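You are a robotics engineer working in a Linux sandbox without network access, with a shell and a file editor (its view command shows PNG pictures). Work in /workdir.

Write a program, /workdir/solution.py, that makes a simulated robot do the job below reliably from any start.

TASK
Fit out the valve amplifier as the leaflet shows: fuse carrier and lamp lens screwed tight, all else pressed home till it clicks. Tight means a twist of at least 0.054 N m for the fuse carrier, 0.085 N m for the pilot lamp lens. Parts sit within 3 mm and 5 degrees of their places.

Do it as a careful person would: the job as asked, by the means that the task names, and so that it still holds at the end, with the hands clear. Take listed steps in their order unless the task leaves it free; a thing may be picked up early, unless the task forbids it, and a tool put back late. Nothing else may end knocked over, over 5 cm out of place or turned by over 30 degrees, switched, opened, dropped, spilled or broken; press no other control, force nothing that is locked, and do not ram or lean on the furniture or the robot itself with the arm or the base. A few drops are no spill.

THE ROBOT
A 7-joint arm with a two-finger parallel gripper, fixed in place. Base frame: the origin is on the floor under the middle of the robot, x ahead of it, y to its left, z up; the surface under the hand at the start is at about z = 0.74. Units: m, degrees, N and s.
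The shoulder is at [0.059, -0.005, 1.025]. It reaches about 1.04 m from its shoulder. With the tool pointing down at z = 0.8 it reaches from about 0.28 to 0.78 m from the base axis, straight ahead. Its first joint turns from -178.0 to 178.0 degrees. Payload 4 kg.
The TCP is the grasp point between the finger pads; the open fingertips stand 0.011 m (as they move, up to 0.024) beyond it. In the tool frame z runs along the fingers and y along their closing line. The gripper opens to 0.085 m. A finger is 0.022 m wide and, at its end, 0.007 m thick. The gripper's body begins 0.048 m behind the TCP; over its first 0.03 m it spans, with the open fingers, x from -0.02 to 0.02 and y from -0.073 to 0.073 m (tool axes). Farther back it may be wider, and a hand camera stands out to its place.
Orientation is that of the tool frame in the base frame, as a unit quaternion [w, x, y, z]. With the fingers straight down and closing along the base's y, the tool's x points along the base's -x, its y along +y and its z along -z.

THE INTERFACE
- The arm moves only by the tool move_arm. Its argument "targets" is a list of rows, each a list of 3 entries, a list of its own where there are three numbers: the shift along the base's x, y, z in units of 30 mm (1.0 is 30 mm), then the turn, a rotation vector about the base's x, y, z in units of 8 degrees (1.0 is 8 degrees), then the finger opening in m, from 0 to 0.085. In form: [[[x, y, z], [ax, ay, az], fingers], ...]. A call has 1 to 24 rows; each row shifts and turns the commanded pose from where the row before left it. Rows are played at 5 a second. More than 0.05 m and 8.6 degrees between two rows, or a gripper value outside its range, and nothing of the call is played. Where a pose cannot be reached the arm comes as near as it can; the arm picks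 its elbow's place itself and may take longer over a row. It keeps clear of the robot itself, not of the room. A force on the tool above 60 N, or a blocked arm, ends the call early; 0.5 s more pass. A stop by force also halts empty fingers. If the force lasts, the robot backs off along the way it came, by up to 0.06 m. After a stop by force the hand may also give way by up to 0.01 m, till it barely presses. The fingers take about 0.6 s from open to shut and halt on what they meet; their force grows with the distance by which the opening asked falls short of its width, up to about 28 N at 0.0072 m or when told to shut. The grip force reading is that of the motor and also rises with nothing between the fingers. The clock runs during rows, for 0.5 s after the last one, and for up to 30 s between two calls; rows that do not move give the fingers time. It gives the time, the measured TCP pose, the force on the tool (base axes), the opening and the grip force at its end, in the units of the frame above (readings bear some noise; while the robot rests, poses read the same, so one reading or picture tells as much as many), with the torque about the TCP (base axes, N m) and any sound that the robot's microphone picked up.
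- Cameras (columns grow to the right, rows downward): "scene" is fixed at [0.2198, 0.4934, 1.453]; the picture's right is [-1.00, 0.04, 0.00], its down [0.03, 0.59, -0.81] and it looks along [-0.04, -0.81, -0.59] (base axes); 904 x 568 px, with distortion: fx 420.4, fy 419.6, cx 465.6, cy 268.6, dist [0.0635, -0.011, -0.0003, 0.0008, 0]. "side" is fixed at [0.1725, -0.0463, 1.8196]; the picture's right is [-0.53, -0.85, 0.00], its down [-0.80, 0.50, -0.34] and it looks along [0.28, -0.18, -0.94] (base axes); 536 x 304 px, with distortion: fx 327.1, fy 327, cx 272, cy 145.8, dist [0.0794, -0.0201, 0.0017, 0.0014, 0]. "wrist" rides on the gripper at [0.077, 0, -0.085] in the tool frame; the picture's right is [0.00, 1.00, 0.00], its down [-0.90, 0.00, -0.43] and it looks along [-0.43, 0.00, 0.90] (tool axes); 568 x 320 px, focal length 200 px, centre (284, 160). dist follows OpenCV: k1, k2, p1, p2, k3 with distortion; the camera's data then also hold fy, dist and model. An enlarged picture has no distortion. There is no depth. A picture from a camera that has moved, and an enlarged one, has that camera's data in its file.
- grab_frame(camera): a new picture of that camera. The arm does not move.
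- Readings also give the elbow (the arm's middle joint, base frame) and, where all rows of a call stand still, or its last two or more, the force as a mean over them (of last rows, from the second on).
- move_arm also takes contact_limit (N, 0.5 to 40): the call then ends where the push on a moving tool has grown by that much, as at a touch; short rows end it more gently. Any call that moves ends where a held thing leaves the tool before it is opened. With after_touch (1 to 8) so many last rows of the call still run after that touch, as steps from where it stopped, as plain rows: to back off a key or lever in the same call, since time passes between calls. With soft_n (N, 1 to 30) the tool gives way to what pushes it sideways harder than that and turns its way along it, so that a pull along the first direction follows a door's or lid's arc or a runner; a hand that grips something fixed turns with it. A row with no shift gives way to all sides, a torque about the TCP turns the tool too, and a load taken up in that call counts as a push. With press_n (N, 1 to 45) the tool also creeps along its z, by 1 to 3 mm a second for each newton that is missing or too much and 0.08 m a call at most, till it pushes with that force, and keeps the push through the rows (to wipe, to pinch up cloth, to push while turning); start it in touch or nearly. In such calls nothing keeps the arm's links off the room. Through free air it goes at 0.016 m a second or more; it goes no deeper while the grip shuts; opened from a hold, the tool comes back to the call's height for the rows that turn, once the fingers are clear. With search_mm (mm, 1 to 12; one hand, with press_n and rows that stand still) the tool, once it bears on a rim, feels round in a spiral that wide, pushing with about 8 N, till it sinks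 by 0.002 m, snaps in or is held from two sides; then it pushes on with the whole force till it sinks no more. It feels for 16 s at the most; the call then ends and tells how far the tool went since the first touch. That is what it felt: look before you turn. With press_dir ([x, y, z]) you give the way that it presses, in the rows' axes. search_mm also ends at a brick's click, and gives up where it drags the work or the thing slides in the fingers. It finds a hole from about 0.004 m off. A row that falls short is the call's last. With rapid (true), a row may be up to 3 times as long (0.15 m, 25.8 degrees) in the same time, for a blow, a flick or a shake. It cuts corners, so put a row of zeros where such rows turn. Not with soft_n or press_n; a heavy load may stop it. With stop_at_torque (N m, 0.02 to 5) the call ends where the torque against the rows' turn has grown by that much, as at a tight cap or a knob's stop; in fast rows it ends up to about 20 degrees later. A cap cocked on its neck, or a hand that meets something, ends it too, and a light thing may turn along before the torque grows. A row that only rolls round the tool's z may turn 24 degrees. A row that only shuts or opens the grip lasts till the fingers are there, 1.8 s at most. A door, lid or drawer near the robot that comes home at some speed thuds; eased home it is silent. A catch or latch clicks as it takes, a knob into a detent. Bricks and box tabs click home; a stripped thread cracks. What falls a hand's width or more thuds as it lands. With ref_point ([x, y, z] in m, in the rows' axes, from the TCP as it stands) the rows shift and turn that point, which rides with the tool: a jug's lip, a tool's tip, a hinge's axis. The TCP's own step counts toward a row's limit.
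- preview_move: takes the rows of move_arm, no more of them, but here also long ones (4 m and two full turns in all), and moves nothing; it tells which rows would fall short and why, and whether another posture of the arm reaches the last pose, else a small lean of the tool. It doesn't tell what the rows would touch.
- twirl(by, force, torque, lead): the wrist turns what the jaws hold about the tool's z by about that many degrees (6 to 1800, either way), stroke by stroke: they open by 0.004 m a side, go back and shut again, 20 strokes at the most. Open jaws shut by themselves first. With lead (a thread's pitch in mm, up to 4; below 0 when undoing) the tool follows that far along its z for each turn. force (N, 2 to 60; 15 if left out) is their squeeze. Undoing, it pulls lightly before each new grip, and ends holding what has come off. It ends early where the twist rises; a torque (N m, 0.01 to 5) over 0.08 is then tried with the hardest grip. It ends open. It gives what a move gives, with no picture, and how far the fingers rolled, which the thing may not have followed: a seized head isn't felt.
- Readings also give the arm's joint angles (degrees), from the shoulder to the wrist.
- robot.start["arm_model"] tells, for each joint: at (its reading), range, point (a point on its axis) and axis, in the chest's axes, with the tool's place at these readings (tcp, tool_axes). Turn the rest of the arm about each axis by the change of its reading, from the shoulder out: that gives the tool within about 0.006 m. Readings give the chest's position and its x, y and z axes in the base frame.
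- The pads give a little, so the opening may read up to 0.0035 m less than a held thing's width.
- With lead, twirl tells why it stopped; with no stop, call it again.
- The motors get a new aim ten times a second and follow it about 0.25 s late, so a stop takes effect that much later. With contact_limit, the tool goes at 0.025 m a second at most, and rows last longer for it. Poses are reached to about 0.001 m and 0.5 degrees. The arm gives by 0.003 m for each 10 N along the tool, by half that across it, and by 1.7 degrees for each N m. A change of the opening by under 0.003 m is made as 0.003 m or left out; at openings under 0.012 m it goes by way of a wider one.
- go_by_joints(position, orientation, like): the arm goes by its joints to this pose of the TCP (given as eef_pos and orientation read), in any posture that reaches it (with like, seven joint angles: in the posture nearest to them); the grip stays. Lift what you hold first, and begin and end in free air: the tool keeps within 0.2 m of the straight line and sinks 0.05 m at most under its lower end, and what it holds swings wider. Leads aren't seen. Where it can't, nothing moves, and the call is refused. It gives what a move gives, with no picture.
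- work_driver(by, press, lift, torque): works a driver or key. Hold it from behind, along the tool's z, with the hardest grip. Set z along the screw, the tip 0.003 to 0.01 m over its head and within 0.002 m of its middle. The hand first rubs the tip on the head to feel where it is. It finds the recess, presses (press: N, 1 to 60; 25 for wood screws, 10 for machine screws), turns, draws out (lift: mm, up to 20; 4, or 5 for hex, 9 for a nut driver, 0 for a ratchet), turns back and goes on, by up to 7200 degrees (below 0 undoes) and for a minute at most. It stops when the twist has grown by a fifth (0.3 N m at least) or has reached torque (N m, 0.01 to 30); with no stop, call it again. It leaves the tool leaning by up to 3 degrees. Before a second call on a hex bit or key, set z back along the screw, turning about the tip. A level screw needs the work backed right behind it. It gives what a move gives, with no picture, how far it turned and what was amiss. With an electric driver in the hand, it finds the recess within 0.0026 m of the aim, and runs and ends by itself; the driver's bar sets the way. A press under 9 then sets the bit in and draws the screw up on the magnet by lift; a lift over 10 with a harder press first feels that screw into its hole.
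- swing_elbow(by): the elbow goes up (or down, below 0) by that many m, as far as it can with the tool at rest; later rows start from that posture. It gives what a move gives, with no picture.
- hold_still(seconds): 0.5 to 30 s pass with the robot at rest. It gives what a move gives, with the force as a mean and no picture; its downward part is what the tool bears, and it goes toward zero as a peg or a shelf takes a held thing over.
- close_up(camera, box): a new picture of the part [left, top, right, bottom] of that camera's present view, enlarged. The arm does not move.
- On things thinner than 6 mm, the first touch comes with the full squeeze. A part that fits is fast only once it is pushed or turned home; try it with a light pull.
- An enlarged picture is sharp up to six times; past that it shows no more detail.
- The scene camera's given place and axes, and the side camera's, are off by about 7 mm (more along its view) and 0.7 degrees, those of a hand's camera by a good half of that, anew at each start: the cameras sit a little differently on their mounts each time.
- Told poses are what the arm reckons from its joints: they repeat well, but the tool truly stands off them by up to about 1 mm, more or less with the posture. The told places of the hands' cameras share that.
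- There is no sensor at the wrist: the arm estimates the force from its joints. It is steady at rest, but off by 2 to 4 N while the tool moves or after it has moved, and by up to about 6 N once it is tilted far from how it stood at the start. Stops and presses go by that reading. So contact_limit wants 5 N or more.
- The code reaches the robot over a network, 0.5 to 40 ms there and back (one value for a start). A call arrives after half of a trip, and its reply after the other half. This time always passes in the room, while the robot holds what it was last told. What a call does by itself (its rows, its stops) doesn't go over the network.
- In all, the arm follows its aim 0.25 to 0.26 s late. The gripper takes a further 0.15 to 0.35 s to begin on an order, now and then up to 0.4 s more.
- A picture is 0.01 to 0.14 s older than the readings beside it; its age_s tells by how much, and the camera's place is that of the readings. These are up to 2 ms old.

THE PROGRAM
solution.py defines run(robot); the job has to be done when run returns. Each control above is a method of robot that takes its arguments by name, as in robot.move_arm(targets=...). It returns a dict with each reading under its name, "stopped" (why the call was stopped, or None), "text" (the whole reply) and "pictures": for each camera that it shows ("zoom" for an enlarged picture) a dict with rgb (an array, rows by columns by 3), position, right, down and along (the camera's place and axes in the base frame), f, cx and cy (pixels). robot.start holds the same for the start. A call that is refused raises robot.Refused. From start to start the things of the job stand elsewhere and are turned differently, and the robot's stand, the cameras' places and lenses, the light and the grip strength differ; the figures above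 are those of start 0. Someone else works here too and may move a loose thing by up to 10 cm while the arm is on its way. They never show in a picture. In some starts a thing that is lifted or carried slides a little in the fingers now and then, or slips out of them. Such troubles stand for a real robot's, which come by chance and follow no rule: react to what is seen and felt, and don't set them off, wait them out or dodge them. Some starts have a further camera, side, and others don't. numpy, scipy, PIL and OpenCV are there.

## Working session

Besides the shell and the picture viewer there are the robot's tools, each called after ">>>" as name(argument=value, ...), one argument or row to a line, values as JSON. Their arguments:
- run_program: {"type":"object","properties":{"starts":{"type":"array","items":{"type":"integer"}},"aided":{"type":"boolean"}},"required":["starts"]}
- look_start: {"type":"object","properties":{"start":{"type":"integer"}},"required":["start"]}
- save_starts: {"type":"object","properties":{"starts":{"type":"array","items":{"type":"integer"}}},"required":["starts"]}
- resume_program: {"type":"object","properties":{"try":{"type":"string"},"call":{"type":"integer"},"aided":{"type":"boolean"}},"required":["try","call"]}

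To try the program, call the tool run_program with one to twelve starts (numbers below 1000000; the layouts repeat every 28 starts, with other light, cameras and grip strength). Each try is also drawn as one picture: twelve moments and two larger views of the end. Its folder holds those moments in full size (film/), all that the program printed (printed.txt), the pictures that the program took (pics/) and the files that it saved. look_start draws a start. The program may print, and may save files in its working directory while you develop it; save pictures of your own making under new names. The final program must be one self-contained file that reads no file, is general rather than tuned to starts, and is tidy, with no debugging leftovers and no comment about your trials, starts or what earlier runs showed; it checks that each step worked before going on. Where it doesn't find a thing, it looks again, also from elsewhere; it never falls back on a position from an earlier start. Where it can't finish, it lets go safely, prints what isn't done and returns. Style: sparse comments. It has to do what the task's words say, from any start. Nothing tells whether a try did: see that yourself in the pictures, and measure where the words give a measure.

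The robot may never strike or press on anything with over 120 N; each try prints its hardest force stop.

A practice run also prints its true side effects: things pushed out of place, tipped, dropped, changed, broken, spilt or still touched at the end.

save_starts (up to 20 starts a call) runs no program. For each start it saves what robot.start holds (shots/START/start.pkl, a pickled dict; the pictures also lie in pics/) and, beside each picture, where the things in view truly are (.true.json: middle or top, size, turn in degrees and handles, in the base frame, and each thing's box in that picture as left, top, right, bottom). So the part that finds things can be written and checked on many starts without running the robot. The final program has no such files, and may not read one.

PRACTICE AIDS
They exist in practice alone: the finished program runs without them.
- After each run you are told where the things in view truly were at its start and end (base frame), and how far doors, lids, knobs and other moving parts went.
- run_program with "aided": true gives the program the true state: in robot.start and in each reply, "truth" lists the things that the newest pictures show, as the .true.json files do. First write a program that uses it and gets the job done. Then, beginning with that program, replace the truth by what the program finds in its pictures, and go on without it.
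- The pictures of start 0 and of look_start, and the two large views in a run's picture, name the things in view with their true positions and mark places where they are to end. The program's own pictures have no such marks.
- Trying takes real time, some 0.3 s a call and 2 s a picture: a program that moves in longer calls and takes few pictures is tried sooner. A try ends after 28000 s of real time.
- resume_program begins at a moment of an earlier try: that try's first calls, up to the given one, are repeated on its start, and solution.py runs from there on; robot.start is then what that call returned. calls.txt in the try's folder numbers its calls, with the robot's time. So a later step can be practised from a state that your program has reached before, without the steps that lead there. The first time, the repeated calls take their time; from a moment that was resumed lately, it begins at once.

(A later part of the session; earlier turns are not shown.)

```bash
cd /workdir && cat src/i_grasp.py
```

```text
# ---------------------------------------------------------------- choosing a grasp

PAD_HALF, PAD_LENGTH = 0.011, 0.035
SIDE_GAP = 3 * MM


@dataclass(eq=False)
class Grasp:
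    """A pose of the tool in a part's frame."""
    p: np.ndarray
    r: np.ndarray
    width: float
    cost: float = 0.0

    @property
    def tilt(self):
        return angle_between(self.r[:, 2], -UP)


def gap_to(part, p, r, opening):
    balls = hand_balls(round(opening, 4))
    return (distance_to([part], p[..., None, :] + balls[:, :3] @ r.T) - balls[:, 3]).min(-1)


def pinches(kind, low, high, tilts, backs):
    """Grasps of a turned part, between two heights, with the fingers coming from its x side."""
    heights = np.arange(low, high, 0.5) * MM
    width = round(2 * kind.radius_at(heights).max(), 4)
    tip = tip_reach(width)
    for tilt, side, back, depth in itertools.product(tilts, (1, -1), backs, (-3.4, 0, 3.5, 8)):
        along = -slant(0, tilt)
        r = np.c_[np.cross(side * EY, along), side * EY, along]
        p = (high - back) * MM * UP + (depth * MM - tip) * along
        x, _, z = ((heights[:, None] * UP - p) @ r).T
        bite = np.min([PAD_HALF - np.abs(x), tip - z, z - tip + PAD_LENGTH], 0) / MM
        contact = 0.5 * (bite > 0).sum()
        if contact >= 7 and bite.max() >= 3 and back <= high - low + 8 and (tilt > 10 or not depth):
            yield Grasp(p, r, width, max(22 - contact, 0) / 12 + max(6 - bite.max(), 0) / 3)


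def sound(kind, grasps):
    """Those of the grasps in which only the pads touch the part, the best first."""
    part = Part(kind, np.zeros(3), np.eye(3))
    return sorted((replace(grasp, cost=grasp.cost + grasp.tilt / 30) for grasp in grasps
                   if gap_to(part, grasp.p, grasp.r, grasp.width + 1.5 * MM) > 0), key=lambda grasp: grasp.cost)


@functools.lru_cache(maxsize=None)
def grasps_of(kind):
    if kind is HANDLE:
        bar = Part.about(BAR, BAR_HEIGHT * UP, EY)
        rolls = [Part(BAR, bar.foot, np.c_[up, np.cross(EY, up), EY]) for up in slant(0, np.arange(-90, 91, 15))]
        grasps = [Grasp(roll.foot + roll.frame @ g.p, roll.frame @ g.r, g.width, g.cost)
                  for roll in rolls for g in pinches(BAR, 0, 70, (90, 70, 50), (35,))]
    else:
        grasps = [grasp for low, high in kind.grips for grasp in
                  pinches(kind, low, high, (0, 4, 15, 30, 45, 60, 75, 90, 110, 130, 145), (2, 5, 8, 11, 15, 21, 29))]
    return sound(kind, grasps)


@functools.lru_cache(maxsize=None)
def makeshift_grasps_of(kind):
    """Grasps that are good only to move a part: by a fuse's cartridge, or from end to end."""
    grasps = sound(kind, pinches(kind, 3, 27, (45, 60, 75, 90, 110, 130), (8, 13, 16, 20))) if kind is FUSE else []
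    if kind.length < 0.062:
        grasps += [Grasp(kind.length / 2 * UP + aside * MM * EY + (tip_reach(kind.length) - 0.005) * EX,
                         np.c_[-side * EY, side * UP, -EX], round(kind.length, 4), 5 + abs(aside) / 7)
                   for aside in (0, 3.5, -3.5, 7, -7) for side in (1, -1)]
    return grasps


def tool_poses(grasps, part):
    """For each grasp, the tool's poses all round the part."""
    if part.kind is HANDLE:
        frames = part.frame @ turn(UP, np.array([0, 180]))
    else:
        x = unit(np.cross(np.cross(part.axis, UP if abs(part.axis[2]) < 0.98 else EX), part.axis))
        frames = np.c_[x, np.cross(part.axis, x), part.axis] @ turn(UP, np.arange(0, 360, 15))
    p, r = np.array([grasp.p for grasp in grasps]), np.array([grasp.r for grasp in grasps])
    return part.foot + np.einsum("sij,gj->gsi", frames, p), frames @ r[:, None]


def way_up(part):
    """The first move of a part that is taken up: out of its hole, if it stands in one."""
    holes = [hole for hole, _ in holes_for(part.kind)] if part.axis[2] > 0.9 else []
    if any(np.linalg.norm(part.foot[:2] - hole[:2]) < 0.006 for hole in holes):
        tops = [seat.clear for seat in SEATS
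                if seat.home.kind is part.kind and np.linalg.norm(part.foot[:2] - seat.home.foot[:2]) < 0.006]
        return part.axis * (max(tops, default=part.foot[2] + part.kind.peg) + 0.006 - part.foot[2])
    return 0.008 * UP


def way_down(seat):
    return (seat.clear + 0.010 - seat.home.foot[2]) * UP


@dataclass
class Pick:
    grasp: Grasp
    p: np.ndarray
    r: np.ndarray
    start: np.ndarray
    opening: float
    settled: Part  # the part as it lies once the fingers have shut
    cost: float


@dataclass
class Shove:
    p: np.ndarray
    r: np.ndarray
    way: np.ndarray
    slack: float  # till the fingertips touch
    length: float


class Planner:
    """Weighs grasps by the room that the hand and the arm have where a part lies and where it is to go."""

    def __init__(self, mover):
        self.mover, self.arm, self.world = mover, mover.arm, mover.world
        self.failed = []

    def strain(self, grasps, part, lift, without=None, spare=2 * SIDE_GAP, least=LEAST_GAP):
        """The tool's poses round the part and their cost, infinite where the hand cannot be."""
        p, r = tool_poses(grasps, part)
        shape = p.shape[:2]
        p, r = p.reshape(-1, 3), r.reshape(-1, 3, 3)
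        widths = np.repeat([grasp.width for grasp in grasps], shape[1])
        cost = np.full(len(p), np.inf)
        for width in set(widths):
            some = np.flatnonzero((widths == width) & (r[:, 2, 2] < 0.1))
            if not len(some):
                continue
            q, room = self.arm.kin.inverse(p[some], r[some])
            room = np.minimum(room, self.arm.kin.room_beside(p[some] + lift, r[some], q))
            balls = np.unique(np.vstack([hand_balls(round(min(width + extra, FULL_OPEN), 4))
                                         for extra in np.linspace(0, spare, 2 + int(spare / 0.02))]), axis=0)
            balls[:, 3] += 0.03 * np.maximum(-balls[:, 2], 0)
            gap = np.where(room > 3 * (least - LEAST_GAP) / MM, 0.01, -1)
            for group in (balls[:, 3] > 0.016, balls[:, 3] < 0.002, (balls[:, 3] >= 0.002) & (balls[:, 3] <= 0.016)):
                free = gap > least
                gap[free] = np.minimum(gap[free], self.world.clearance(
                    p[some[free]], r[some[free]], balls[group], reach=balls[group, 3].max() + 0.01, without=without))
            awkward = np.maximum(8 - room, 0) / 8 + np.maximum(20 - np.abs(q[:, 5]), 0) / 10 + np.abs(q[:, 6]) / 900
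            cost[some] = np.where(gap > least, awkward + np.maximum(5 - gap / MM, 0) / 3, np.inf)
        return p.reshape(*shape, 3), r.reshape(*shape, 3, 3), cost.reshape(shape)

    def way_out(self, p, r, opening, part, least=LEAST_GAP):
        """The point, clear of the part, from which the open hand slides straight to this pose."""
        rising, q = unit(UP - r[:, 1] * r[2, 1]), self.arm.kin.inverse(p, r)[0]
        for way in (-r[:, 2], unit(rising - r[:, 2]), rising):
            line = p + np.arange(0, 0.1, 0.005)[:, None] * way
            gaps = gap_to(part, line, r, opening)
            line = line[:5 + np.argmax(np.r_[gaps[4:-1] > 0.012, True])]
            rs, balls = np.broadcast_to(r, (len(line), 3, 3)), body_balls(opening)
            if (gaps.min() > 0 and self.world.clearance(line, rs, balls, without=part).min() > least
                    and self.arm.kin.room_beside(line, rs, q).min() > -4
                    and self.mover.stations(line[-1], r, q, balls)):
                return line[-1]
        return None

    def pick(self, part, grasps, weigh, settled=None, spare=2 * SIDE_GAP):
        """The best pick of the part; weigh gives what the grasps cost afterwards."""
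        settled, options = settled or part, []
        for i in range(0, len(grasps), 30):
            chunk = grasps[i:i + 30]
            if len(options) >= 20 and chunk[0].cost > options[4][0]:
                break
            after = weigh(chunk)
            chunk, after = [grasp for grasp, a in zip(chunk, after) if a < np.inf], after[after < np.inf]
            if chunk:
                p, r, cost = self.strain(chunk, settled, way_up(settled), part, spare)
                for other in self.failed:
                    cost += 3 * ((np.linalg.norm(p - other.p, axis=-1) < 0.015)
                                 & (np.linalg.norm(r - other.r, axis=(-1, -2)) < 0.6))
                options += [(cost[g, s] + after[g] + chunk[g].cost, chunk[g], p[g, s], r[g, s])
                            for g, s in np.argwhere(cost < np.inf)]
                options.sort(key=lambda option: option[0])
        for cost, grasp, p, r in options[:40]:
            loaded = body_balls(grasp.width, settled.seen_from(p, r))
            if not self.mover.stations(p + way_up(settled), r, self.arm.kin.inverse(p, r)[0], loaded, part):
                continue
            for extra in (0.010, 0.005, 0):
                opening = min(grasp.width + spare + extra, FULL_OPEN)
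                if not extra or self.world.clearance(p, r, body_balls(opening), without=part) > extra / 3:
                    start = self.way_out(p, r, opening, part)
                    if start is not None:
                        return Pick(grasp, p, r, start, opening, settled, cost)
        return None

    def pick_for(self, part, seat):
        """A pick that also serves to put the part on its seat."""
        return self.pick(part, [grasp for grasp in grasps_of(part.kind) if grasp.tilt < 91],
                         lambda grasps: self.strain(grasps, seat.home, way_down(seat), part)[2].min(1))

    def pick_to_move(self, part, forced=False):
        """Any pick; a forced one turns or shifts a lying part as the fingers shut."""
        def weigh(grasps):
            return np.array([abs(grasp.tilt - 75) / 60 - grasp.tilt / 30 + 3 for grasp in grasps])

        aside = unit(np.cross(part.axis, UP) + 1e-9)
        sides = grasps_of(part.kind)
        ways = [(sides, 0, 0, 6), (sides, 3, 0, 6), (makeshift_grasps_of(part.kind), 0, 0, 6)]
        if forced:
            ways = [(sides, 0, 20, 22), (sides, 7, 0, 14), (sides, 0, 42, 45)]  # shift, turn and spare opening
        for grasps, shift, spin, spare in ways:
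            for sign in (1, -1) if shift or spin else (0,):
                settled = part.moved(sign * shift * MM * aside, np.radians(sign * spin) * UP)
                found = self.pick(part, grasps, weigh, settled, spare * MM)
                if found:
                    return found
        return None

    def lanes(self, part, way, lengths):
        """Poses of the shut hand behind the part, its gap to it, and the cost of pushing it so far."""
        skin, balls = part.skin(), body_balls(0)
        grid = np.meshgrid(np.arange(0, 360, 90), (0, 12, -12, 25, -25, 40, -40), (0, 15, -15, 30, -30))
        spin, roll, pitch = (g.ravel() for g in grid)
        r = turn(way, roll) @ turn(np.cross(UP, way), pitch) @ hand_axes(bearing(way) + spin)
        rear = part.middle if abs(part.axis[2]) > 0.9 else part.at(part.kind.length * (part.axis @ way < 0))
        rear = rear - way * (((rear - skin) @ way).max() + 0.018)
        height = skin[:, 2].min() + 0.004 - (r[:, 2] @ balls[:, :3].T - balls[:, 3]).min(1)
        p = rear + r[..., 2] * ((height - rear[2]) / r[:, 2, 2])[:, None]
        slack = (distance_to([part], p[:, None] + balls[:, :3] @ np.swapaxes(r, 1, 2)) - balls[:, 3]).min(1)
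        p, r, slack, lean = (x[(slack > 0.003) & (slack < 0.012)] for x in (p, r, slack, np.hypot(roll, pitch)))
        q, cost, costs = self.arm.kin.inverse(p, r)[0], lean / 40, []
        for length in lengths:
            free = cost < np.inf
            at = p[free] + (length + slack[free, None] * (length > 0)) * way
            gap = self.world.clearance(at, r[free], balls, reach=0.06, without=part)
            fits = (gap > 2 * MM) & (self.arm.kin.room_beside(at, r[free], q[free]) > 0)
            cost[free] = np.where(fits, np.maximum(cost[free], lean[free] / 40 + 2 - gap.clip(0, 0.004) / 0.002), np.inf)
            costs.append(cost.copy())
        return p, r, slack, np.array(costs)

    def shove(self, part):
        """The shortest push with the shut fingertips that slides the part to where it can be picked."""
        ways, lengths, skin = heading(np.arange(0, 360, 45)), np.arange(0, 0.141, 0.01), part.skin()
        if abs(part.axis[2]) < 0.9:
            along = unit(part.axis * [1, 1, 0])
            ways = [way for way in (*ways[::2], along, -along) if abs(way @ along) > 0.9]
        options = []
        for way in ways:
            rubs = self.world.distance(skin + lengths[:, None, None] * way, without=part).min(1)
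            ground = self.world.distance(np.r_[part.middle[:2], skin[:, 2].min()] + lengths[:, None] * way, loose=False)
            count = np.argmin(np.r_[(rubs > min(rubs[0], 0) - 0.003) & (ground < ground[0] + 0.003), False])
            p, r, slack, costs = self.lanes(part, way, lengths[:count])
            for k in range(2, count):
                if not np.isfinite(costs[k]).any():
                    break
                picks = self.strain(grasps_of(part.kind), part.moved(lengths[k - 1] * way), 0.008 * UP, part)[2]
                if (picks < 2).sum() >= 3:
                    options += [(cost + lengths[k] / 0.03, Shove(p[i], r[i], way, slack[i], lengths[k]))
                                for i, cost in enumerate(costs[k]) if cost < np.inf]
                    break
        for _, shove in sorted(options, key=lambda option: option[0])[:20]:
            ends = shove.p, shove.p + shove.length * shove.way
            if not any(np.allclose(shove.r, other.r) for other in self.failed) and all(
                    self.mover.stations(p, shove.r, self.arm.kin.inverse(p, shove.r)[0], body_balls(0), without)
                    for p, without in zip(ends, (None, part))):
                return shove
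        return None

    def way_to_move(self, part):
        return self.pick_to_move(part) or self.shove(part) or self.pick_to_move(part, forced=True)

    def places(self, grasp, target, lift, without=None):
        """Poses of the tool that hold the part at the target, the best first."""
        p, r, cost = (x[0] for x in self.strain([grasp], target, lift, without, least=0))
        cost = cost + np.abs(self.arm.kin.inverse(p, r)[0] - self.arm.q).max(-1) / 300 + 12 * np.abs(r[:, 2, 1])
        return [(cost[i], p[i], r[i]) for i in np.argsort(cost) if cost[i] < np.inf]

    def open_spots(self):
        """A few places on the table, well away from the other parts and in easy reach."""
        spots = np.array([[x, y, TABLE] for x in np.arange(-0.30, 0.41, 0.05) for y in (-0.23, -0.26, -0.29)])
        crowding = np.maximum(0.1 - distance_to(self.world.loose, spots), 0) / 0.01
        stretch = np.abs(np.linalg.norm((spots - self.arm.kin.shoulder)[:, :2], axis=1) - 0.5) / 0.08
        return spread_out(spots, np.tile(UP, (len(spots), 1)), -crowding - stretch - (spots[:, 1] < -0.28), 0.12, 3)[0]

    def lay_downs(self, grasp):
        """Tool poses that put the load down in the open, first those from which it goes straight to its seat."""
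        kind = self.arm.load.kind
        seat = next(seat for seat in SEATS if seat.home.kind is kind and seat.home not in self.world.fitted)
        onward = [g for g in grasps_of(kind) if g.tilt < 91]
        onward = [g for g, cost in zip(onward, self.strain(onward, seat.home, way_down(seat))[2].min(1)) if cost < 2]
        spots, options = self.open_spots(), []
        for tilts in ((90,) if kind.peg else (0, 90), (72,), (55,)):
            for spot, tilt, yaw in itertools.product(spots, tilts, range(0, 360, 30)):
                if yaw and not tilt:
                    continue
                frame = turn(UP, yaw) @ turn(EY, tilt)
                target = Part(kind, spot - frame[:, 2] * kind.length / 2, frame)
                target = target.moved((TABLE - target.skin()[:, 2].min()) * UP)
                rolling_off = abs(target.axis[0]) * (1 if tilt == 90 else 20)
                for cost, p, r in self.places(grasp, target.moved(MM * UP), 0.02 * UP)[:1]:
                    fitting = [g for g in onward if (g.tilt > 25) == (tilt > 0)][:40]
                    then = min(self.strain(fitting, target, 0.01 * UP)[2].min(1) + [g.cost for g in fitting]
                               if fitting else [20])
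                    options.append((cost + rolling_off + min(then, 20), p, r))
            if options:
                break
        return [(p, r) for _, p, r in sorted(options, key=lambda option: option[0])]
```

```bash
cd /workdir && cat src/l_main.py src/j_scout.py
```

```text
# ---------------------------------------------------------------- the job

ATTEMPTS = 9
FITS_OVER = {LENS: BULB, SHIELD: SMALL}


class Fitter:
    def __init__(self, robot):
        self.arm, self.world = Arm(robot), World()
        self.mover = Mover(self.arm, self.world)
        self.eyes = Eyes(self.mover)
        self.scout, self.planner = Scout(self.eyes), Planner(self.mover)
        self.hands = Hands(self.scout, self.planner)
        self.open_seats = list(SEATS)
        self.stale = True

    def parts_for(self, seat):
        """The loose parts that suit the seat; for what is missing it looks again from elsewhere."""
        for surveys in itertools.count():
            parts = [part for part in self.world.loose if part.kind is seat.home.kind]
            if parts and not self.stale or surveys == 3:
                return parts
            if surveys:
                self.scout.change_sides()
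            self.scout.survey(self.open_seats)
            self.stale = not surveys and len(self.world.loose) < len(self.open_seats)

    def move_out(self, part):
        """Lays a part in the open, or slides it that way, if the hand can get at it."""
        way = self.planner.way_to_move(part)
        if way is None:
            return None
        if isinstance(way, Shove):
            return self.hands.shove(part, way)
        self.hands.take(part, way)
        return self.hands.put_down()

    def clear_way(self, part):
        """Moves a neighbour that keeps the hand from the part."""
        loose = self.world.loose
        near = [other for other in sorted(loose, key=lambda other: distance_to([other], part.middle))
                if other is not part][:5]
        for group in [[other] for other in near] + [near[:count] for count in range(2, len(near) + 1)]:
            self.world.loose = [other for other in loose if other not in group]
            helps = self.planner.way_to_move(part)
            self.world.loose = loose
            for other in group[::-1] if helps else ():
                if self.planner.way_to_move(other):
                    return self.move_out(self.scout.examine(other))
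        raise Trouble(f"the {part.kind.name} is out of the hand's reach")

    def fetch(self, part, seat):
        """Gets a measured part into the hand, held so that it can go on its seat."""
        for _ in range(5):
            pick = self.planner.pick_for(part, seat)
            if pick:
                return self.hands.take(part, pick)
            moved = self.move_out(part)
            if moved is None:
                self.clear_way(part)
            part = self.scout.examine(moved or part)
        raise Trouble(f"no grasp suits the {part.kind.name}")

    def choose(self, parts, seat):
        def cost(part):
            if stands_in(part, seat):
                return -1
            pick = self.planner.pick_for(part, seat)
            return pick.cost if pick else 100 - part.score
        return min(parts, key=cost) if len(parts) > 1 else parts[0]

    def fit(self, seat, parts, afresh):
        """Puts one of the parts on the seat; unless afresh, one that already stands in it is only made fast."""
        arm, hands = self.arm, self.hands
        part, clicked = self.scout.examine(self.choose(parts, seat)), False
        if afresh or not stands_in(part, seat):
            self.fetch(part, seat)
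            hands.insert(seat)
            clicked = arm.snapped
            if not seat.torque or hands.grasp.tilt > 6:
                part = hands.let_go()
                if not clicked:
                    part = self.scout.examine(part)
                    if not stands_in(part, seat):
                        raise Trouble("it does not stand in its seat")
        if seat.torque:
            if arm.load is None:
                hands.regrip(part)
            hands.screw(seat)
            part = hands.let_go()
        elif not clicked:
            hands.press_on(part, seat)
        self.world.loose.remove(part)
        self.world.fitted.append(seat.home)
        self.open_seats.remove(seat)

    def free_hand(self):
        if self.arm.load is not None:
            self.arm.play([STILL] * 2)
            seated = any(stands_in(self.hands.held, seat) for seat in self.open_seats)
            self.hands.let_go() if seated else self.hands.put_down()

    def attend(self, seat):
        if any(other.home.kind is FITS_OVER.get(seat.home.kind) and other.label == seat.label
               for other in self.open_seats):
            return
        self.planner.failed, self.scout.swing = [], 0
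        for attempt in range(ATTEMPTS):
            try:
                self.free_hand()
                parts = self.parts_for(seat)
                if parts:
                    self.scout.follow_chassis()
                    self.fit(seat, parts, afresh=attempt % 3 == 2)
                return
            except Trouble as trouble:
                print(f"{seat.home.kind.name}, {seat.label}: {trouble}")
                self.scout.change_sides()
                self.stale |= isinstance(trouble, Lost) or attempt % 3 == 2

    def work(self):
        locate_bench(self.arm, self.eyes)
        for seat in SEATS:
            self.attend(seat)
        self.free_hand()
        self.mover.travel(np.array([0, -0.2, 1.0]), hand_axes(90))


def run(robot):
    fitter = Fitter(robot)
    try:
        fitter.work()
    except Trouble as trouble:
        print(trouble)
    for seat in fitter.open_seats:
        print(f"not done: {seat.home.kind.name}, {seat.label}")
# ---------------------------------------------------------------- keeping track of the parts


class Scout:
    """Finds the loose parts and measures how they lie."""

    def __init__(self, eyes):
        self.eyes, self.arm, self.world = eyes, eyes.arm, eyes.mover.world
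        self.cast, self.doubted, self.swing = None, None, 0
        self.lettering = None

    def change_sides(self):
        """Later looks are from other sides than the last ones."""
        self.swing = {0: 25, 25: -25, -25: 0}[self.swing]

    def follow_chassis(self):
        """Notices, by its lettering, how far the chassis has been nudged since the first such look."""
        eyes, step = self.eyes, 0.00025
        if not eyes.mover.travel(*eyes.pose_for(LABELS.mean(0), 0.25, 90, 30, above=12), rest=2):
            return
        view = eyes.wrist(LABELS.mean(0), 0.15)
        self.lettering = self.lettering or [fine_marks(view, label, (0.016, 0.005), step) for label in LABELS]
        found = [peak(cv2.matchTemplate(fine_marks(view, label, (0.031, 0.020), step), pattern, cv2.TM_CCOEFF_NORMED))
                 for label, pattern in zip(LABELS, self.lettering)]
        shifts = np.array([np.r_[spot * step, 0] for spot, _ in found])
        if min(score for _, score in found) > 0.7 and abs(shifts[1, 0] - shifts[0, 0]) < MM:
            r = turn(UP, bearing(np.diff(LABELS + shifts, axis=0)[0]))
            self.world.place_chassis((LABELS + shifts - LABELS @ r.T).mean(0), r)

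    def survey(self, seats):
        """Looks the whole bench over for the parts of these seats."""
        world = self.world
        placed = [part for part in world.loose if any(stands_in(part, seat) for seat in seats)]
        wanted = [seat.home.kind for seat in seats if not any(stands_in(part, seat) for part in placed)]
        world.unseen = UNSEEN
        views = []
        for x, y, sides in SURVEY:
            for azimuth, tilt in sides:
                toward = slant(azimuth + self.swing, tilt)
                with contextlib.suppress(Unreachable):
                    views.append(self.eyes.go_and_see(np.array([x, y, 0.76]), toward, 0.33, 0.33))
        if len(views) < 8:
            raise Trouble("the bench cannot be looked over")
        self.cast = colour_cast(views[::4], world)
        views = [sort_pixels(view, world, self.cast) for view in views]
        found, world.heaps = find_parts(views, world, wanted, world.fitted + placed)
        world.loose, world.unseen = placed + found, []

    def look(self, part, toward=None):
        span = max(0.07, 1.25 * np.hypot(part.kind.length, 2 * part.kind.radius))
        if toward is None:
            view = self.eyes.wrist(part.middle, span)
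        else:
            view = self.eyes.go_and_see(part.middle, toward, 0.2, span, part)
        return sort_pixels(view, self.world, self.cast)

    def others(self, part):
        return [other for other in self.world.loose + self.world.fitted if other is not part]

    def guesses(self, part, views, rounds=2):
        """The poses near this one, one each way round, that agree best with the colours seen."""
        if part.kind is HANDLE:
            return [climb_handle(part, views)]
        score = resting_score(part.kind, views, self.world)
        for _ in range(rounds):
            shifts = np.array([0, 4, -4, 0, 4, -4 if part.kind is not FUSE else FUSE.peg / MM])
            middles = part.middle + shifts[:, None] * MM * part.axis
            poses = climb(score, middles, np.repeat([part.axis, -part.axis], 3, 0), 0.003, 8, 8)
            parts = [Part.about(part.kind, *pose) for pose in zip(*poses)]
            parts = [max(same, key=lambda option: option.score) for same in (parts[:3], parts[3:])]
            part = max(parts, key=lambda option: option.score)
        return parts

    def refine(self, part, expected, views, others):
        """Sets a part on the edges seen, and square on the bench if it nearly stands."""
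        chance = np.random.default_rng(0)
        starts = [part, expected] + [Part(part.kind, hole + rise * UP, part.frame if part.kind is HANDLE else np.eye(3))
                                     for hole, play in holes_for(part.kind) for rise in np.arange(0, play + MM, 0.003)]
        best = max((snap_to_edges(start, views, others=others) for start in starts
                    if np.linalg.norm(start.middle - part.middle) < 0.007 and start.axis @ part.axis > 0.9),
                   key=lambda option: option.score)
        for shift, spin in chance.normal(size=(16, 2, 3)):
            trial = snap_to_edges(best.moved(1.2 * MM * shift, 0.07 * spin), views, reach=3, others=others)
            best = max(best, trial, key=lambda option: option.score)
        plumb = UP * np.sign(best.axis[2])
        if angle_between(best.axis, plumb) > np.degrees(0.0032 / best.kind.length):
            return best
        best = best.moved(np.zeros(3), np.cross(best.axis, plumb))
        return snap_to_edges(best, views, spins=[UP] * (best.kind is HANDLE), reach=1, others=others)

    def measure(self, part, views):
        """The part as the views show it, whichever end is up; None if it is not there."""
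        guesses = self.guesses(part, views)
        for elsewhere in find_parts(views, self.world, [part.kind], self.others(part))[0]:
            if elsewhere.score > max(0.3, *(guess.score + 0.08 for guess in guesses)):
                guesses = self.guesses(elsewhere, views)
        best, test = max(guess.score for guess in guesses), END_TESTS.get(part.kind)
        if best < (0.3 if part.kind is FUSE else 0.5 * LEAST_SCORE):  # a knob looks like the fuse carrier's cap
            return None
        options = []
        for guess in guesses:
            if test or guess.score > best - 0.2:
                sharp = self.refine(guess, part, views, self.others(part))
                options.append((guess.score + 2 * sharp.score + (test(sharp, views) if test else 0), sharp))
        return max(options, key=lambda option: option[0])[1]

    def examine(self, part, again=True):
        """Measures a loose part from close by."""
        side = self.swing + (bearing(part.axis) if abs(part.axis[2]) < 0.9 else 0)
        sides = (side, 45), (side + (90 if abs(side) > 90 else -90), 40), (side + 180, 45)
        seen = self.measure(part, [self.look(part, slant(*side)) for side in sides])
        if seen is None or seen.score < 0.09:
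            raise Lost(f"a {part.kind.name} is not where it was")
        self.world.loose[self.world.loose.index(part)] = seen
        if again and (np.linalg.norm(seen.middle - part.middle) > 0.018 or abs(seen.axis @ part.axis) < 0.7):
            return self.examine(seen, again=False)
        return seen

    def confirm(self, part):
        """Makes sure, from where the hand is, that the part still lies as it was measured."""
        if self.doubted is not None and np.linalg.norm(self.doubted.middle - part.middle) < 0.002:
            return
        view = self.look(part)
        colours = max(guess.score for guess in self.guesses(part, [view], rounds=1))
        edges = snap_to_edges(part, [view], (EX, EY), [], reach=1.5, others=self.others(part)).score
        if colours < -0.2 or edges < max(0.45 * part.score, 0.08):
            self.doubted = part
            raise Trouble(f"a {part.kind.name} seems to have been moved")
```

```bash
cd /workdir && cat src/a_math.py src/b_model.py src/c_world.py
```

```text
"""Fits out the valve amplifier in the order of its leaflet.

Everything is planned in the bench frame: origin on the floor under the middle of the chassis,
x to the right along its front, y toward the leaflet, z up. Lengths are in metres.
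"""
import contextlib
import functools
import itertools
from dataclasses import dataclass, replace

import cv2
import numpy as np
from scipy import ndimage
from scipy.optimize import least_squares, milp
from scipy.spatial.transform import Rotation

MM = 0.001
EX, EY, UP = np.eye(3)


class Trouble(Exception):
    """A step did not work out."""


class Lost(Trouble):
    """A part is not where it was thought to be."""


class Unreachable(Trouble):
    """The hand cannot get to a place."""


def unit(v):
    v = np.asarray(v, float)
    return v / np.maximum(np.linalg.norm(v, axis=-1, keepdims=True), 1e-12)


def turn(axis, degrees):
    return Rotation.from_rotvec(unit(axis) * np.radians(np.asarray(degrees, float))[..., None]).as_matrix()


def rotvec(matrix):
    return np.degrees(Rotation.from_matrix(matrix).as_rotvec())


def heading(degrees):
    a = np.radians(degrees)
    return np.stack([np.cos(a), np.sin(a), np.zeros_like(a)], -1)


def bearing(v):
    return np.degrees(np.arctan2(v[..., 1], v[..., 0]))


def angle_between(a, b):
    return np.degrees(np.arccos(np.clip((unit(a) * unit(b)).sum(-1), -1, 1)))


def wrap(degrees):
    return (degrees + 180) % 360 - 180


def hand_axes(azimuth, lean=0.0):
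    """Tool axes with the camera toward azimuth and the fingers leaning that way from straight down."""
    return turn(UP, azimuth) @ turn(EY, -np.asarray(lean, float)) @ np.diag([1.0, -1.0, -1.0])


def frame_along(axis):
    """Axes whose z is the given one."""
    a = unit(np.cross(axis, [0.31, 0.55, 0.775]))
    return np.stack([a, np.cross(axis, a), axis], -1)


def slant(azimuth, tilt):
    tilt = np.radians(tilt)
    return heading(azimuth) * np.sin(tilt)[..., None] + UP * np.cos(tilt)[..., None]


# ---------------------------------------------------------------- the kit, in millimetres where whole

TABLE, BOARD, DECK = 0.740, 0.754, 0.804
DECK_HALF = (0.180, 0.105)
DIALS = np.array([[x, -0.072, DECK] for x in (-0.115, -0.067, -0.019, 0.029, 0.077)])
LABELS = DIALS[[0, -1]] - 0.0235 * EY

BLOCKS = {  # x, y and z ranges
    "table": (-665, 720, -420, 385, 690, 740),
    "board": (-428, 428, -154, 154, 730, 754),
    "rack": (-418, -230, -83, 33, 750, 768),
    "handle block": (233, 327, -43, 83, 750, 767),
    "bulb block": (368, 402, -33, 63, 750, 783),
    "wall": (-1500, 1500, 385, 600, 0, 2000),
    "shelf": (-1200, -675, -600, 400, 0, 2000),
}
CHASSIS = {
    "chassis": (-180, 180, -105, 105, 750, 804),
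    "big core": (-55, 23, 50, 91, 800, 863),
    "big bells": (-48, 16, 32, 106, 800, 856),
    "small core": (-146, -75, 50, 91, 800, 851),
    "small bells": (-138, -82, 36, 104, 800, 846),
}
POSTS = [(x / MM, -72, 4, 815) for x in DIALS[:, 0]] + [(x, -12, 12.5, 820) for x in (-118, -66, -14)]  # x, y, r, top
POSTS += [(46, -8, 16, 808.3), (112, -8, 16, 808.3), (66, 66, 16, 808.3), (124, -72, 8.5, 809), (122, 66, 9.5, 809)]

FINISHES = {  # what a pixel counts for: as it is, if loose, dark, pale, orange; and the finish's shine
    "black": (-1.0, 1.0, 1.0, 0.0, -0.8, 0.0),
    "cream": (-0.8, 0.3, -0.2, 1.5, -0.3, 0.5),
    "ceramic": (-0.8, 0.9, 0.0, 0.9, -0.5, 0.0),
    "steel": (-0.8, 0.3, 0.7, 1.5, -0.3, 0.85),
    "hollow": (-0.6, 0.3, 1.0, 1.0, -0.3, 0.0),
    "glass": (-0.8, 0.4, 1.4, 0.8, -0.3, 0.0),
    "getter": (-0.9, 0.5, 1.4, 0.8, -0.3, 0.4),
    "pins": (-0.2, 0.0, 0.6, 0.8, 0.3, 0.0),
    "mirror": (-0.4, 0.3, 0.6, 0.8, -0.2, 1.0),
    "orange": (-1.0, 0.6, -0.3, 0.0, 1.8, 0.0),
}


@dataclass(eq=False)
class Kind:
    """A turned part."""
    name: str
    outline: tuple  # (height, radius, finish up to the next point), from the middle of the foot to the top
    mark: str  # the finish that tells it from others
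    grips: tuple = ()  # ranges of height where the fingers may take it
    peg: float = 0  # length that goes into a hole
    rings: tuple = ()  # (height, radius) of discs seen through the glass

    def __post_init__(self):
        self.heights, self.radii = np.array([row[:2] for row in self.outline], float).T * MM
        self.length, self.radius, self.peg = self.heights.max(), self.radii.max(), self.peg * MM
        self.finishes = [row[2] for row in self.outline[:-1]]
        self.sides = np.hypot(np.diff(self.heights), np.diff(self.radii))
        self.normals = np.c_[np.diff(self.heights), -np.diff(self.radii)] / self.sides[:, None]
        self.drums = []
        for a, b, r in zip(self.heights[:-1], self.heights[1:], np.maximum(self.radii[:-1], self.radii[1:])):
            if b > a and self.drums and abs(r - self.drums[-1][2]) < 1.2 * MM:
                self.drums[-1] = self.drums[-1][0], b, max(r, self.drums[-1][2])
            elif b > a:
                self.drums.append((a, b, r))

    def radius_at(self, height):
        return np.interp(height, self.heights[1:-1], self.radii[1:-1])


def knob(colour):
    outline = (0, 0, colour), (0, 12, colour), (3, 12, colour), (5, 9.4, colour), (19, 8.7, colour), (19, 0)
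    return Kind(colour + " knob", outline, colour, ((5.5, 19),))


def rod(name, length, radius):
    return Kind(name, ((0, 0, "steel"), (0, radius, "steel"), (length, radius, "steel"), (length, 0)), "steel")


BULB = Kind("pilot bulb", ((0, 0, "pins"), (0, 4, "pins"), (8, 4, "cream"), (8.5, 6, "cream"), (22, 6, "cream"),
                           (25.3, 3.6, "cream"), (25.7, 0)), "cream", ((9, 22),), 8)
FUSE = Kind("fuse carrier", ((0, 0, "steel"), (1.3, 3.1, "steel"), (5, 3.2, "ceramic"), (22.5, 3.2, "steel"),
                             (27.5, 3.2, "black"), (27.5, 9.2, "black"), (43.6, 9.2, "black"), (43.6, 0)),
            "ceramic", ((28, 43.5),), 27)
LENS = Kind("lamp lens", ((0, 0, "hollow"), (0, 12.3, "mirror"), (17, 12.3, "mirror"), (17, 11.2, "orange"),
                          (24, 11.2, "orange"), (28.3, 8, "orange"), (30, 0)), "orange", ((0.5, 16.5),))
CREAM_KNOB, BLACK_KNOB = knob("cream"), knob("black")
SMALL = Kind("small valve", ((0, 0, "pins"), (0, 6.3, "pins"), (6, 6.3, "pins"), (7, 10.4, "glass"),
                             (44, 10.4, "getter"), (48, 10.1, "getter"), (53, 5.8, "getter"), (55, 0)),
             "getter", ((8, 47),), 6, ((14, 8), (39.5, 8)))
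SHIELD = Kind("valve shield", ((0, 0, "hollow"), (0, 13.9, "steel"), (58.5, 13.9, "steel"), (60, 12, "steel"),
                               (60, 5.5, "black"), (60, 0)), "steel", ((1, 58),))
OCTAL = (0, 0, "pins"), (0, 3.7, "pins"), (3.5, 3.7, "pins"), (3.5, 9.7, "pins")
POWER = Kind("power valve", (*OCTAL, (12.5, 9.7, "black"), (12.5, 15.9, "black"), (31, 15.9, "black"),
                             (31, 14.5, "glass"), (67.5, 14.5, "getter"), (73, 14, "getter"), (80, 8.5, "getter"),
                             (83, 0)), "black", ((13, 30.5), (31.5, 71)), 12.5, ((39.5, 12), (67, 12)))
RECTIFIER = Kind("rectifier", (*OCTAL, (12.5, 9.7, "orange"), (12.5, 15.9, "orange"), (30.5, 15.9, "orange"),
                               (30.5, 14.5, "glass"), (39, 15.5, "glass"), (61, 19.5, "glass"), (71, 17.5, "glass"),
                               (80, 13, "glass"), (85.5, 12.6, "getter"), (91, 12.3, "getter"), (95, 7.5, "getter"),
                               (97, 0)), "orange", ((13, 30), (56, 66), (80, 91)), 12.5, ((39.5, 12), (75, 12)))
BAR, LEG, PEG = rod("bar", 70, 6), rod("leg", 42, 6), rod("peg", 10, 3.7)
HANDLE = Kind("handle", rod("", 68, 51).outline, "steel", peg=10)
BAR_HEIGHT, LEG_SPREAD = 0.0625, 0.045


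@dataclass(eq=False)
class Part:
    kind: Kind
    foot: np.ndarray
    frame: np.ndarray  # its z runs from foot to top; a handle's bar lies along its y
    score: float = 0.0

    @classmethod
    def about(cls, kind, middle, axis, score=0.0):
        return cls(kind, middle - axis * kind.length / 2, frame_along(axis), score)

    @property
    def axis(self):
        return self.frame[:, 2]

    @property
    def middle(self):
        return self.at(self.kind.length / 2)

    def at(self, height):
        return self.foot + np.asarray(height)[..., None] * self.axis

    def carried(self, p, r):
        """The part as it lies when the frame that it is given in takes that pose."""
        return Part(self.kind, p + r @ self.foot, r @ self.frame, self.score)

    def seen_from(self, p, r):
        return self.carried(-p @ r, r.T)

    def moved(self, shift, spin=(0, 0, 0)):
        r = Rotation.from_rotvec(spin).as_matrix()
        return self.carried(self.middle + shift - r @ self.middle, r)

    def pieces(self):
        """The turned parts that it consists of."""
        if self.kind is not HANDLE:
            return [self]
        pieces = [Part.about(BAR, BAR_HEIGHT * UP, EY)]
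        pieces += [Part(kind, np.array([0, y, z]), np.eye(3)) for y in (-LEG_SPREAD, LEG_SPREAD)
                   for kind, z in ((LEG, HANDLE.peg), (PEG, 0))]
        return [piece.carried(self.foot, self.frame) for piece in pieces]

    def drums(self):
        stretch = {BAR: 0.016}
        return [(piece.at((a + b) / 2), piece.axis, (b - a) / 2 + stretch.get(piece.kind, 0), radius)
                for piece in self.pieces() for a, b, radius in piece.kind.drums]

    def skin(self, spacing=0.005):
        """Points on its surface."""
        points = []
        for piece in self.pieces():
            kind = piece.kind
            heights = np.r_[kind.heights + 1e-6, kind.heights - 1e-6, np.arange(0, kind.length, spacing)]
            heights = np.unique(heights.clip(0, kind.length))
            ring = heading(np.arange(0, 360, 30)) @ piece.frame.T
            points.append(piece.at(heights)[:, None] + kind.radius_at(heights)[:, None, None] * ring)
        return np.vstack(points).reshape(-1, 3)


def upright(kind, x, y, z):
    return Part(kind, np.array([x, y, z]) * MM, np.eye(3))


HOLDERS = [upright(BULB, 385, -15, 775), upright(FUSE, 385, 45, 756)]
HOLDERS += [upright(kind, x, y, z) for x in (-258, -324, -390)
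            for kind, y, z in ((SMALL, -64, 762), (POWER, 6, 755.5), (RECTIFIER, 6, 755.5))]
HOLDERS += [upright(HANDLE, x, 20, 758) for x in (250, 310)]


@dataclass(eq=False)
class Seat:
    label: str
    home: Part
    rim: float  # height of the foot where a part that is off centre is held up
    clear: float  # height of the foot over all that stands on the seat
    torque: float = 0  # to screw it with

    def __post_init__(self):
        self.on_chassis = self.home.foot


def stands_in(part, seat):
    return (part.kind is seat.home.kind and np.linalg.norm((part.foot - seat.home.foot)[:2]) < 0.004
            and angle_between(part.axis, UP) < 6 and part.foot[2] < seat.rim - 0.0015)


SEATS = [Seat("PILOT", upright(BULB, 124, -72, 801), 0.809, 0.809),
         Seat("FUSE", upright(FUSE, 122, 66, 782), 0.809, 0.809, 0.08),
         Seat("PILOT", upright(LENS, 124, -72, 804), 0.811, 0.827, 0.12)]
SEATS += [Seat(f"dial {i + 1}", upright(BLACK_KNOB if 0 < i < 4 else CREAM_KNOB, x / MM, -72, 806), 0.815, 0.815)
          for i, x in enumerate(DIALS[:, 0])]
SEATS += [Seat(f"ECC83 {i + 1}", upright(kind, x, -12, z), rim, clear)
          for kind, z, rim, clear in ((SMALL, 805, 0.814, 0.820), (SHIELD, 804, 0.820, 0.860))
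          for i, x in enumerate((-118, -66, -14))]
SEATS += [Seat(label, upright(kind, x, y, 796), 0.8083, 0.8083) for label, kind, x, y in
          (("5Y3", RECTIFIER, 66, 66), ("left 6V6", POWER, 46, -8), ("right 6V6", POWER, 112, -8))]
SEATS += [Seat(side + " grommets", upright(HANDLE, x, 0, 796), 0.806, 0.806)
          for side, x in (("left", -166), ("right", 166))]


# ---------------------------------------------------------------- what is in the way


def tip_reach(opening):
    """How far the fingertips stand beyond the TCP."""
    return np.sqrt(0.0575 ** 2 - (0.037 - (0.0854 - opening) / 2) ** 2) - 0.033


@functools.lru_cache(maxsize=None)
def hand_balls(opening):
    """The hand as balls (x, y, z, radius) in the tool frame."""
    h, t = opening / 2 / MM, tip_reach(opening) / MM
    knuckle = np.interp(h, [0, 10, 42.7], [58, 61, 64.4]), np.interp(h, [0, 10, 42.7], [-67.5, -71, -90])
    finger = [(x, h + 3.5, t - z, 3.5) for x in (-7.5, 0, 7.5) for z in (3.5, 9, 15, 21, 27, 34)]
    finger += [(x, h + y, t - 0.5, 0.5) for x in (-10.5, 0, 10.5) for y in (0.5, 6.5)]
    finger += [(x, h + 9, t - z, 5) for x in (-3, 3) for z in (11, 19, 27, 35)]
    finger += [(x, h + y, t - 49.5, 8) for x in (-7.5, 7.5) for y in (9, 17, 25)]
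    finger += [(x, y, z, 8) for x in (-7, 7) for y, z in np.linspace((h + 26, t - 50), knuckle, 4)[1:]]
    finger += [(x, y, z, 7) for x in (-12.5, 12.5) for y, z in np.linspace((h + 8, t - 47), (13, -78), 4)[:3]]
    finger += [(x, 10, -59, 10) for x in (-9, 9)] + [(0, 24, -84, 20), (0, 46, -88, 15)]
    finger += [(60, 24, -150, 26), (82, 14, -102, 24)]
    body = [(0, 0, -110, 39), (0, 0, -135, 40), (-42, 0, -100, 19), (-42, 0, -116, 19), (52, 0, -112, 20)]
    body += [(0, 0, -z, 49) for z in (165, 200, 240, 275, 310)]
    return np.array(finger + [(x, -y, z, r) for x, y, z, r in finger] + body) * MM


def drum_distance(points, middle, axis, half, radius):
    local = points - middle.astype(points.dtype)
    along = local @ axis.astype(points.dtype)
    a = np.abs(along) - half
    b = np.sqrt(np.maximum(np.einsum("...i,...i", local, local) - along ** 2, 0)) - radius
    return np.hypot(np.maximum(a, 0), np.maximum(b, 0)) + np.minimum(np.maximum(a, b), 0)


def box_distance(points, middle, half, axes):
    d = np.abs((points - middle.astype(points.dtype)) @ axes.astype(points.dtype)) - half.astype(points.dtype)
    outside = np.maximum(d, 0)
    depth = np.minimum(np.maximum(np.maximum(d[:, 0], d[:, 1]), d[:, 2]), 0)
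    return np.sqrt(np.einsum("ij,ij->i", outside, outside)) + depth


def distance_to(parts, points):
    return np.min([drum_distance(points, *drum) for part in parts for drum in part.drums()]
                  or [np.ones(points.shape[:-1])], 0)


def box(ranges):
    low, high = np.reshape(ranges, (3, 2)).T * MM
    return (low + high) / 2, (high - low) / 2, np.eye(3)


UNSEEN = [box((-650, -150, -400, 400, 740, 855)), box((-700, 700, -400, 400, 740, 825))]  # where parts may stand


class World:
    """Boxes and cylinders, with the distance to them."""

    def __init__(self):
        self.boxes = {name: box(ranges) for name, ranges in BLOCKS.items()}
        self.boxes["leaflet"] = np.array([0.015, 0.348, 0.810]), np.array([0.28, 0.175, 0.1]), turn(EX, 53.5)
        self.unseen = UNSEEN
        self.fitted, self.loose, self.heaps = [], [], []
        self.place_chassis(np.zeros(3), np.eye(3))

    def place_chassis(self, p, r):
        """Sets the chassis, with its seats, at this pose; it stands loose on the board."""
        for name, ranges in CHASSIS.items():
            middle, half, _ = box(ranges)
            self.boxes[name] = p + r @ middle, half, r
        self.posts = [(p + r @ [x * MM, y * MM, DECK], UP, top * MM - DECK, radius * MM) for x, y, radius, top in POSTS]
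        for seat in SEATS:
            seat.home.foot, seat.home.frame = p + r @ seat.on_chassis, r

    def distance(self, points, reach=0.08, without=None, loose=True):
        """Distance from points to all that lies within reach of them."""
        flat = points.reshape(-1, 3).astype(np.float32)
        nearest = np.full(len(flat), reach, np.float32)
        if not len(flat):
            return nearest.reshape(points.shape[:-1])
        columns = np.ascontiguousarray(flat.T)
        low, high = columns.min(1), columns.max(1)
        parts = self.fitted + self.loose * loose
        drums = self.posts + self.heaps * loose + [drum for part in parts if part is not without for drum in part.drums()]
        solids = [(box_distance, b, np.abs(b[2]) @ b[1]) for b in [*self.boxes.values()] + self.unseen * loose]
        solids += [(drum_distance, d, np.abs(d[1]) * d[2] + d[3]) for d in drums]
        for measure, solid, span in solids:
            first, last = solid[0] - span - reach, solid[0] + span + reach
            if (first < high).all() and (last > low).all():
                near = np.flatnonzero((columns[2] < last[2]) & (columns[0] > first[0]) & (columns[0] < last[0])
                                      & (columns[1] > first[1]) & (columns[1] < last[1]))
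                nearest[near] = np.minimum(nearest[near], measure(flat[near], *solid))
        return nearest.reshape(points.shape[:-1])

    def clearance(self, p, r, balls, **options):
        """The least gap between the balls, riding with the tool, and the world, for each pose."""
        points = p[..., None, :] + balls[:, :3] @ np.swapaxes(r, -1, -2)
        return (self.distance(points, **options) - balls[:, 3]).min(-1)
```

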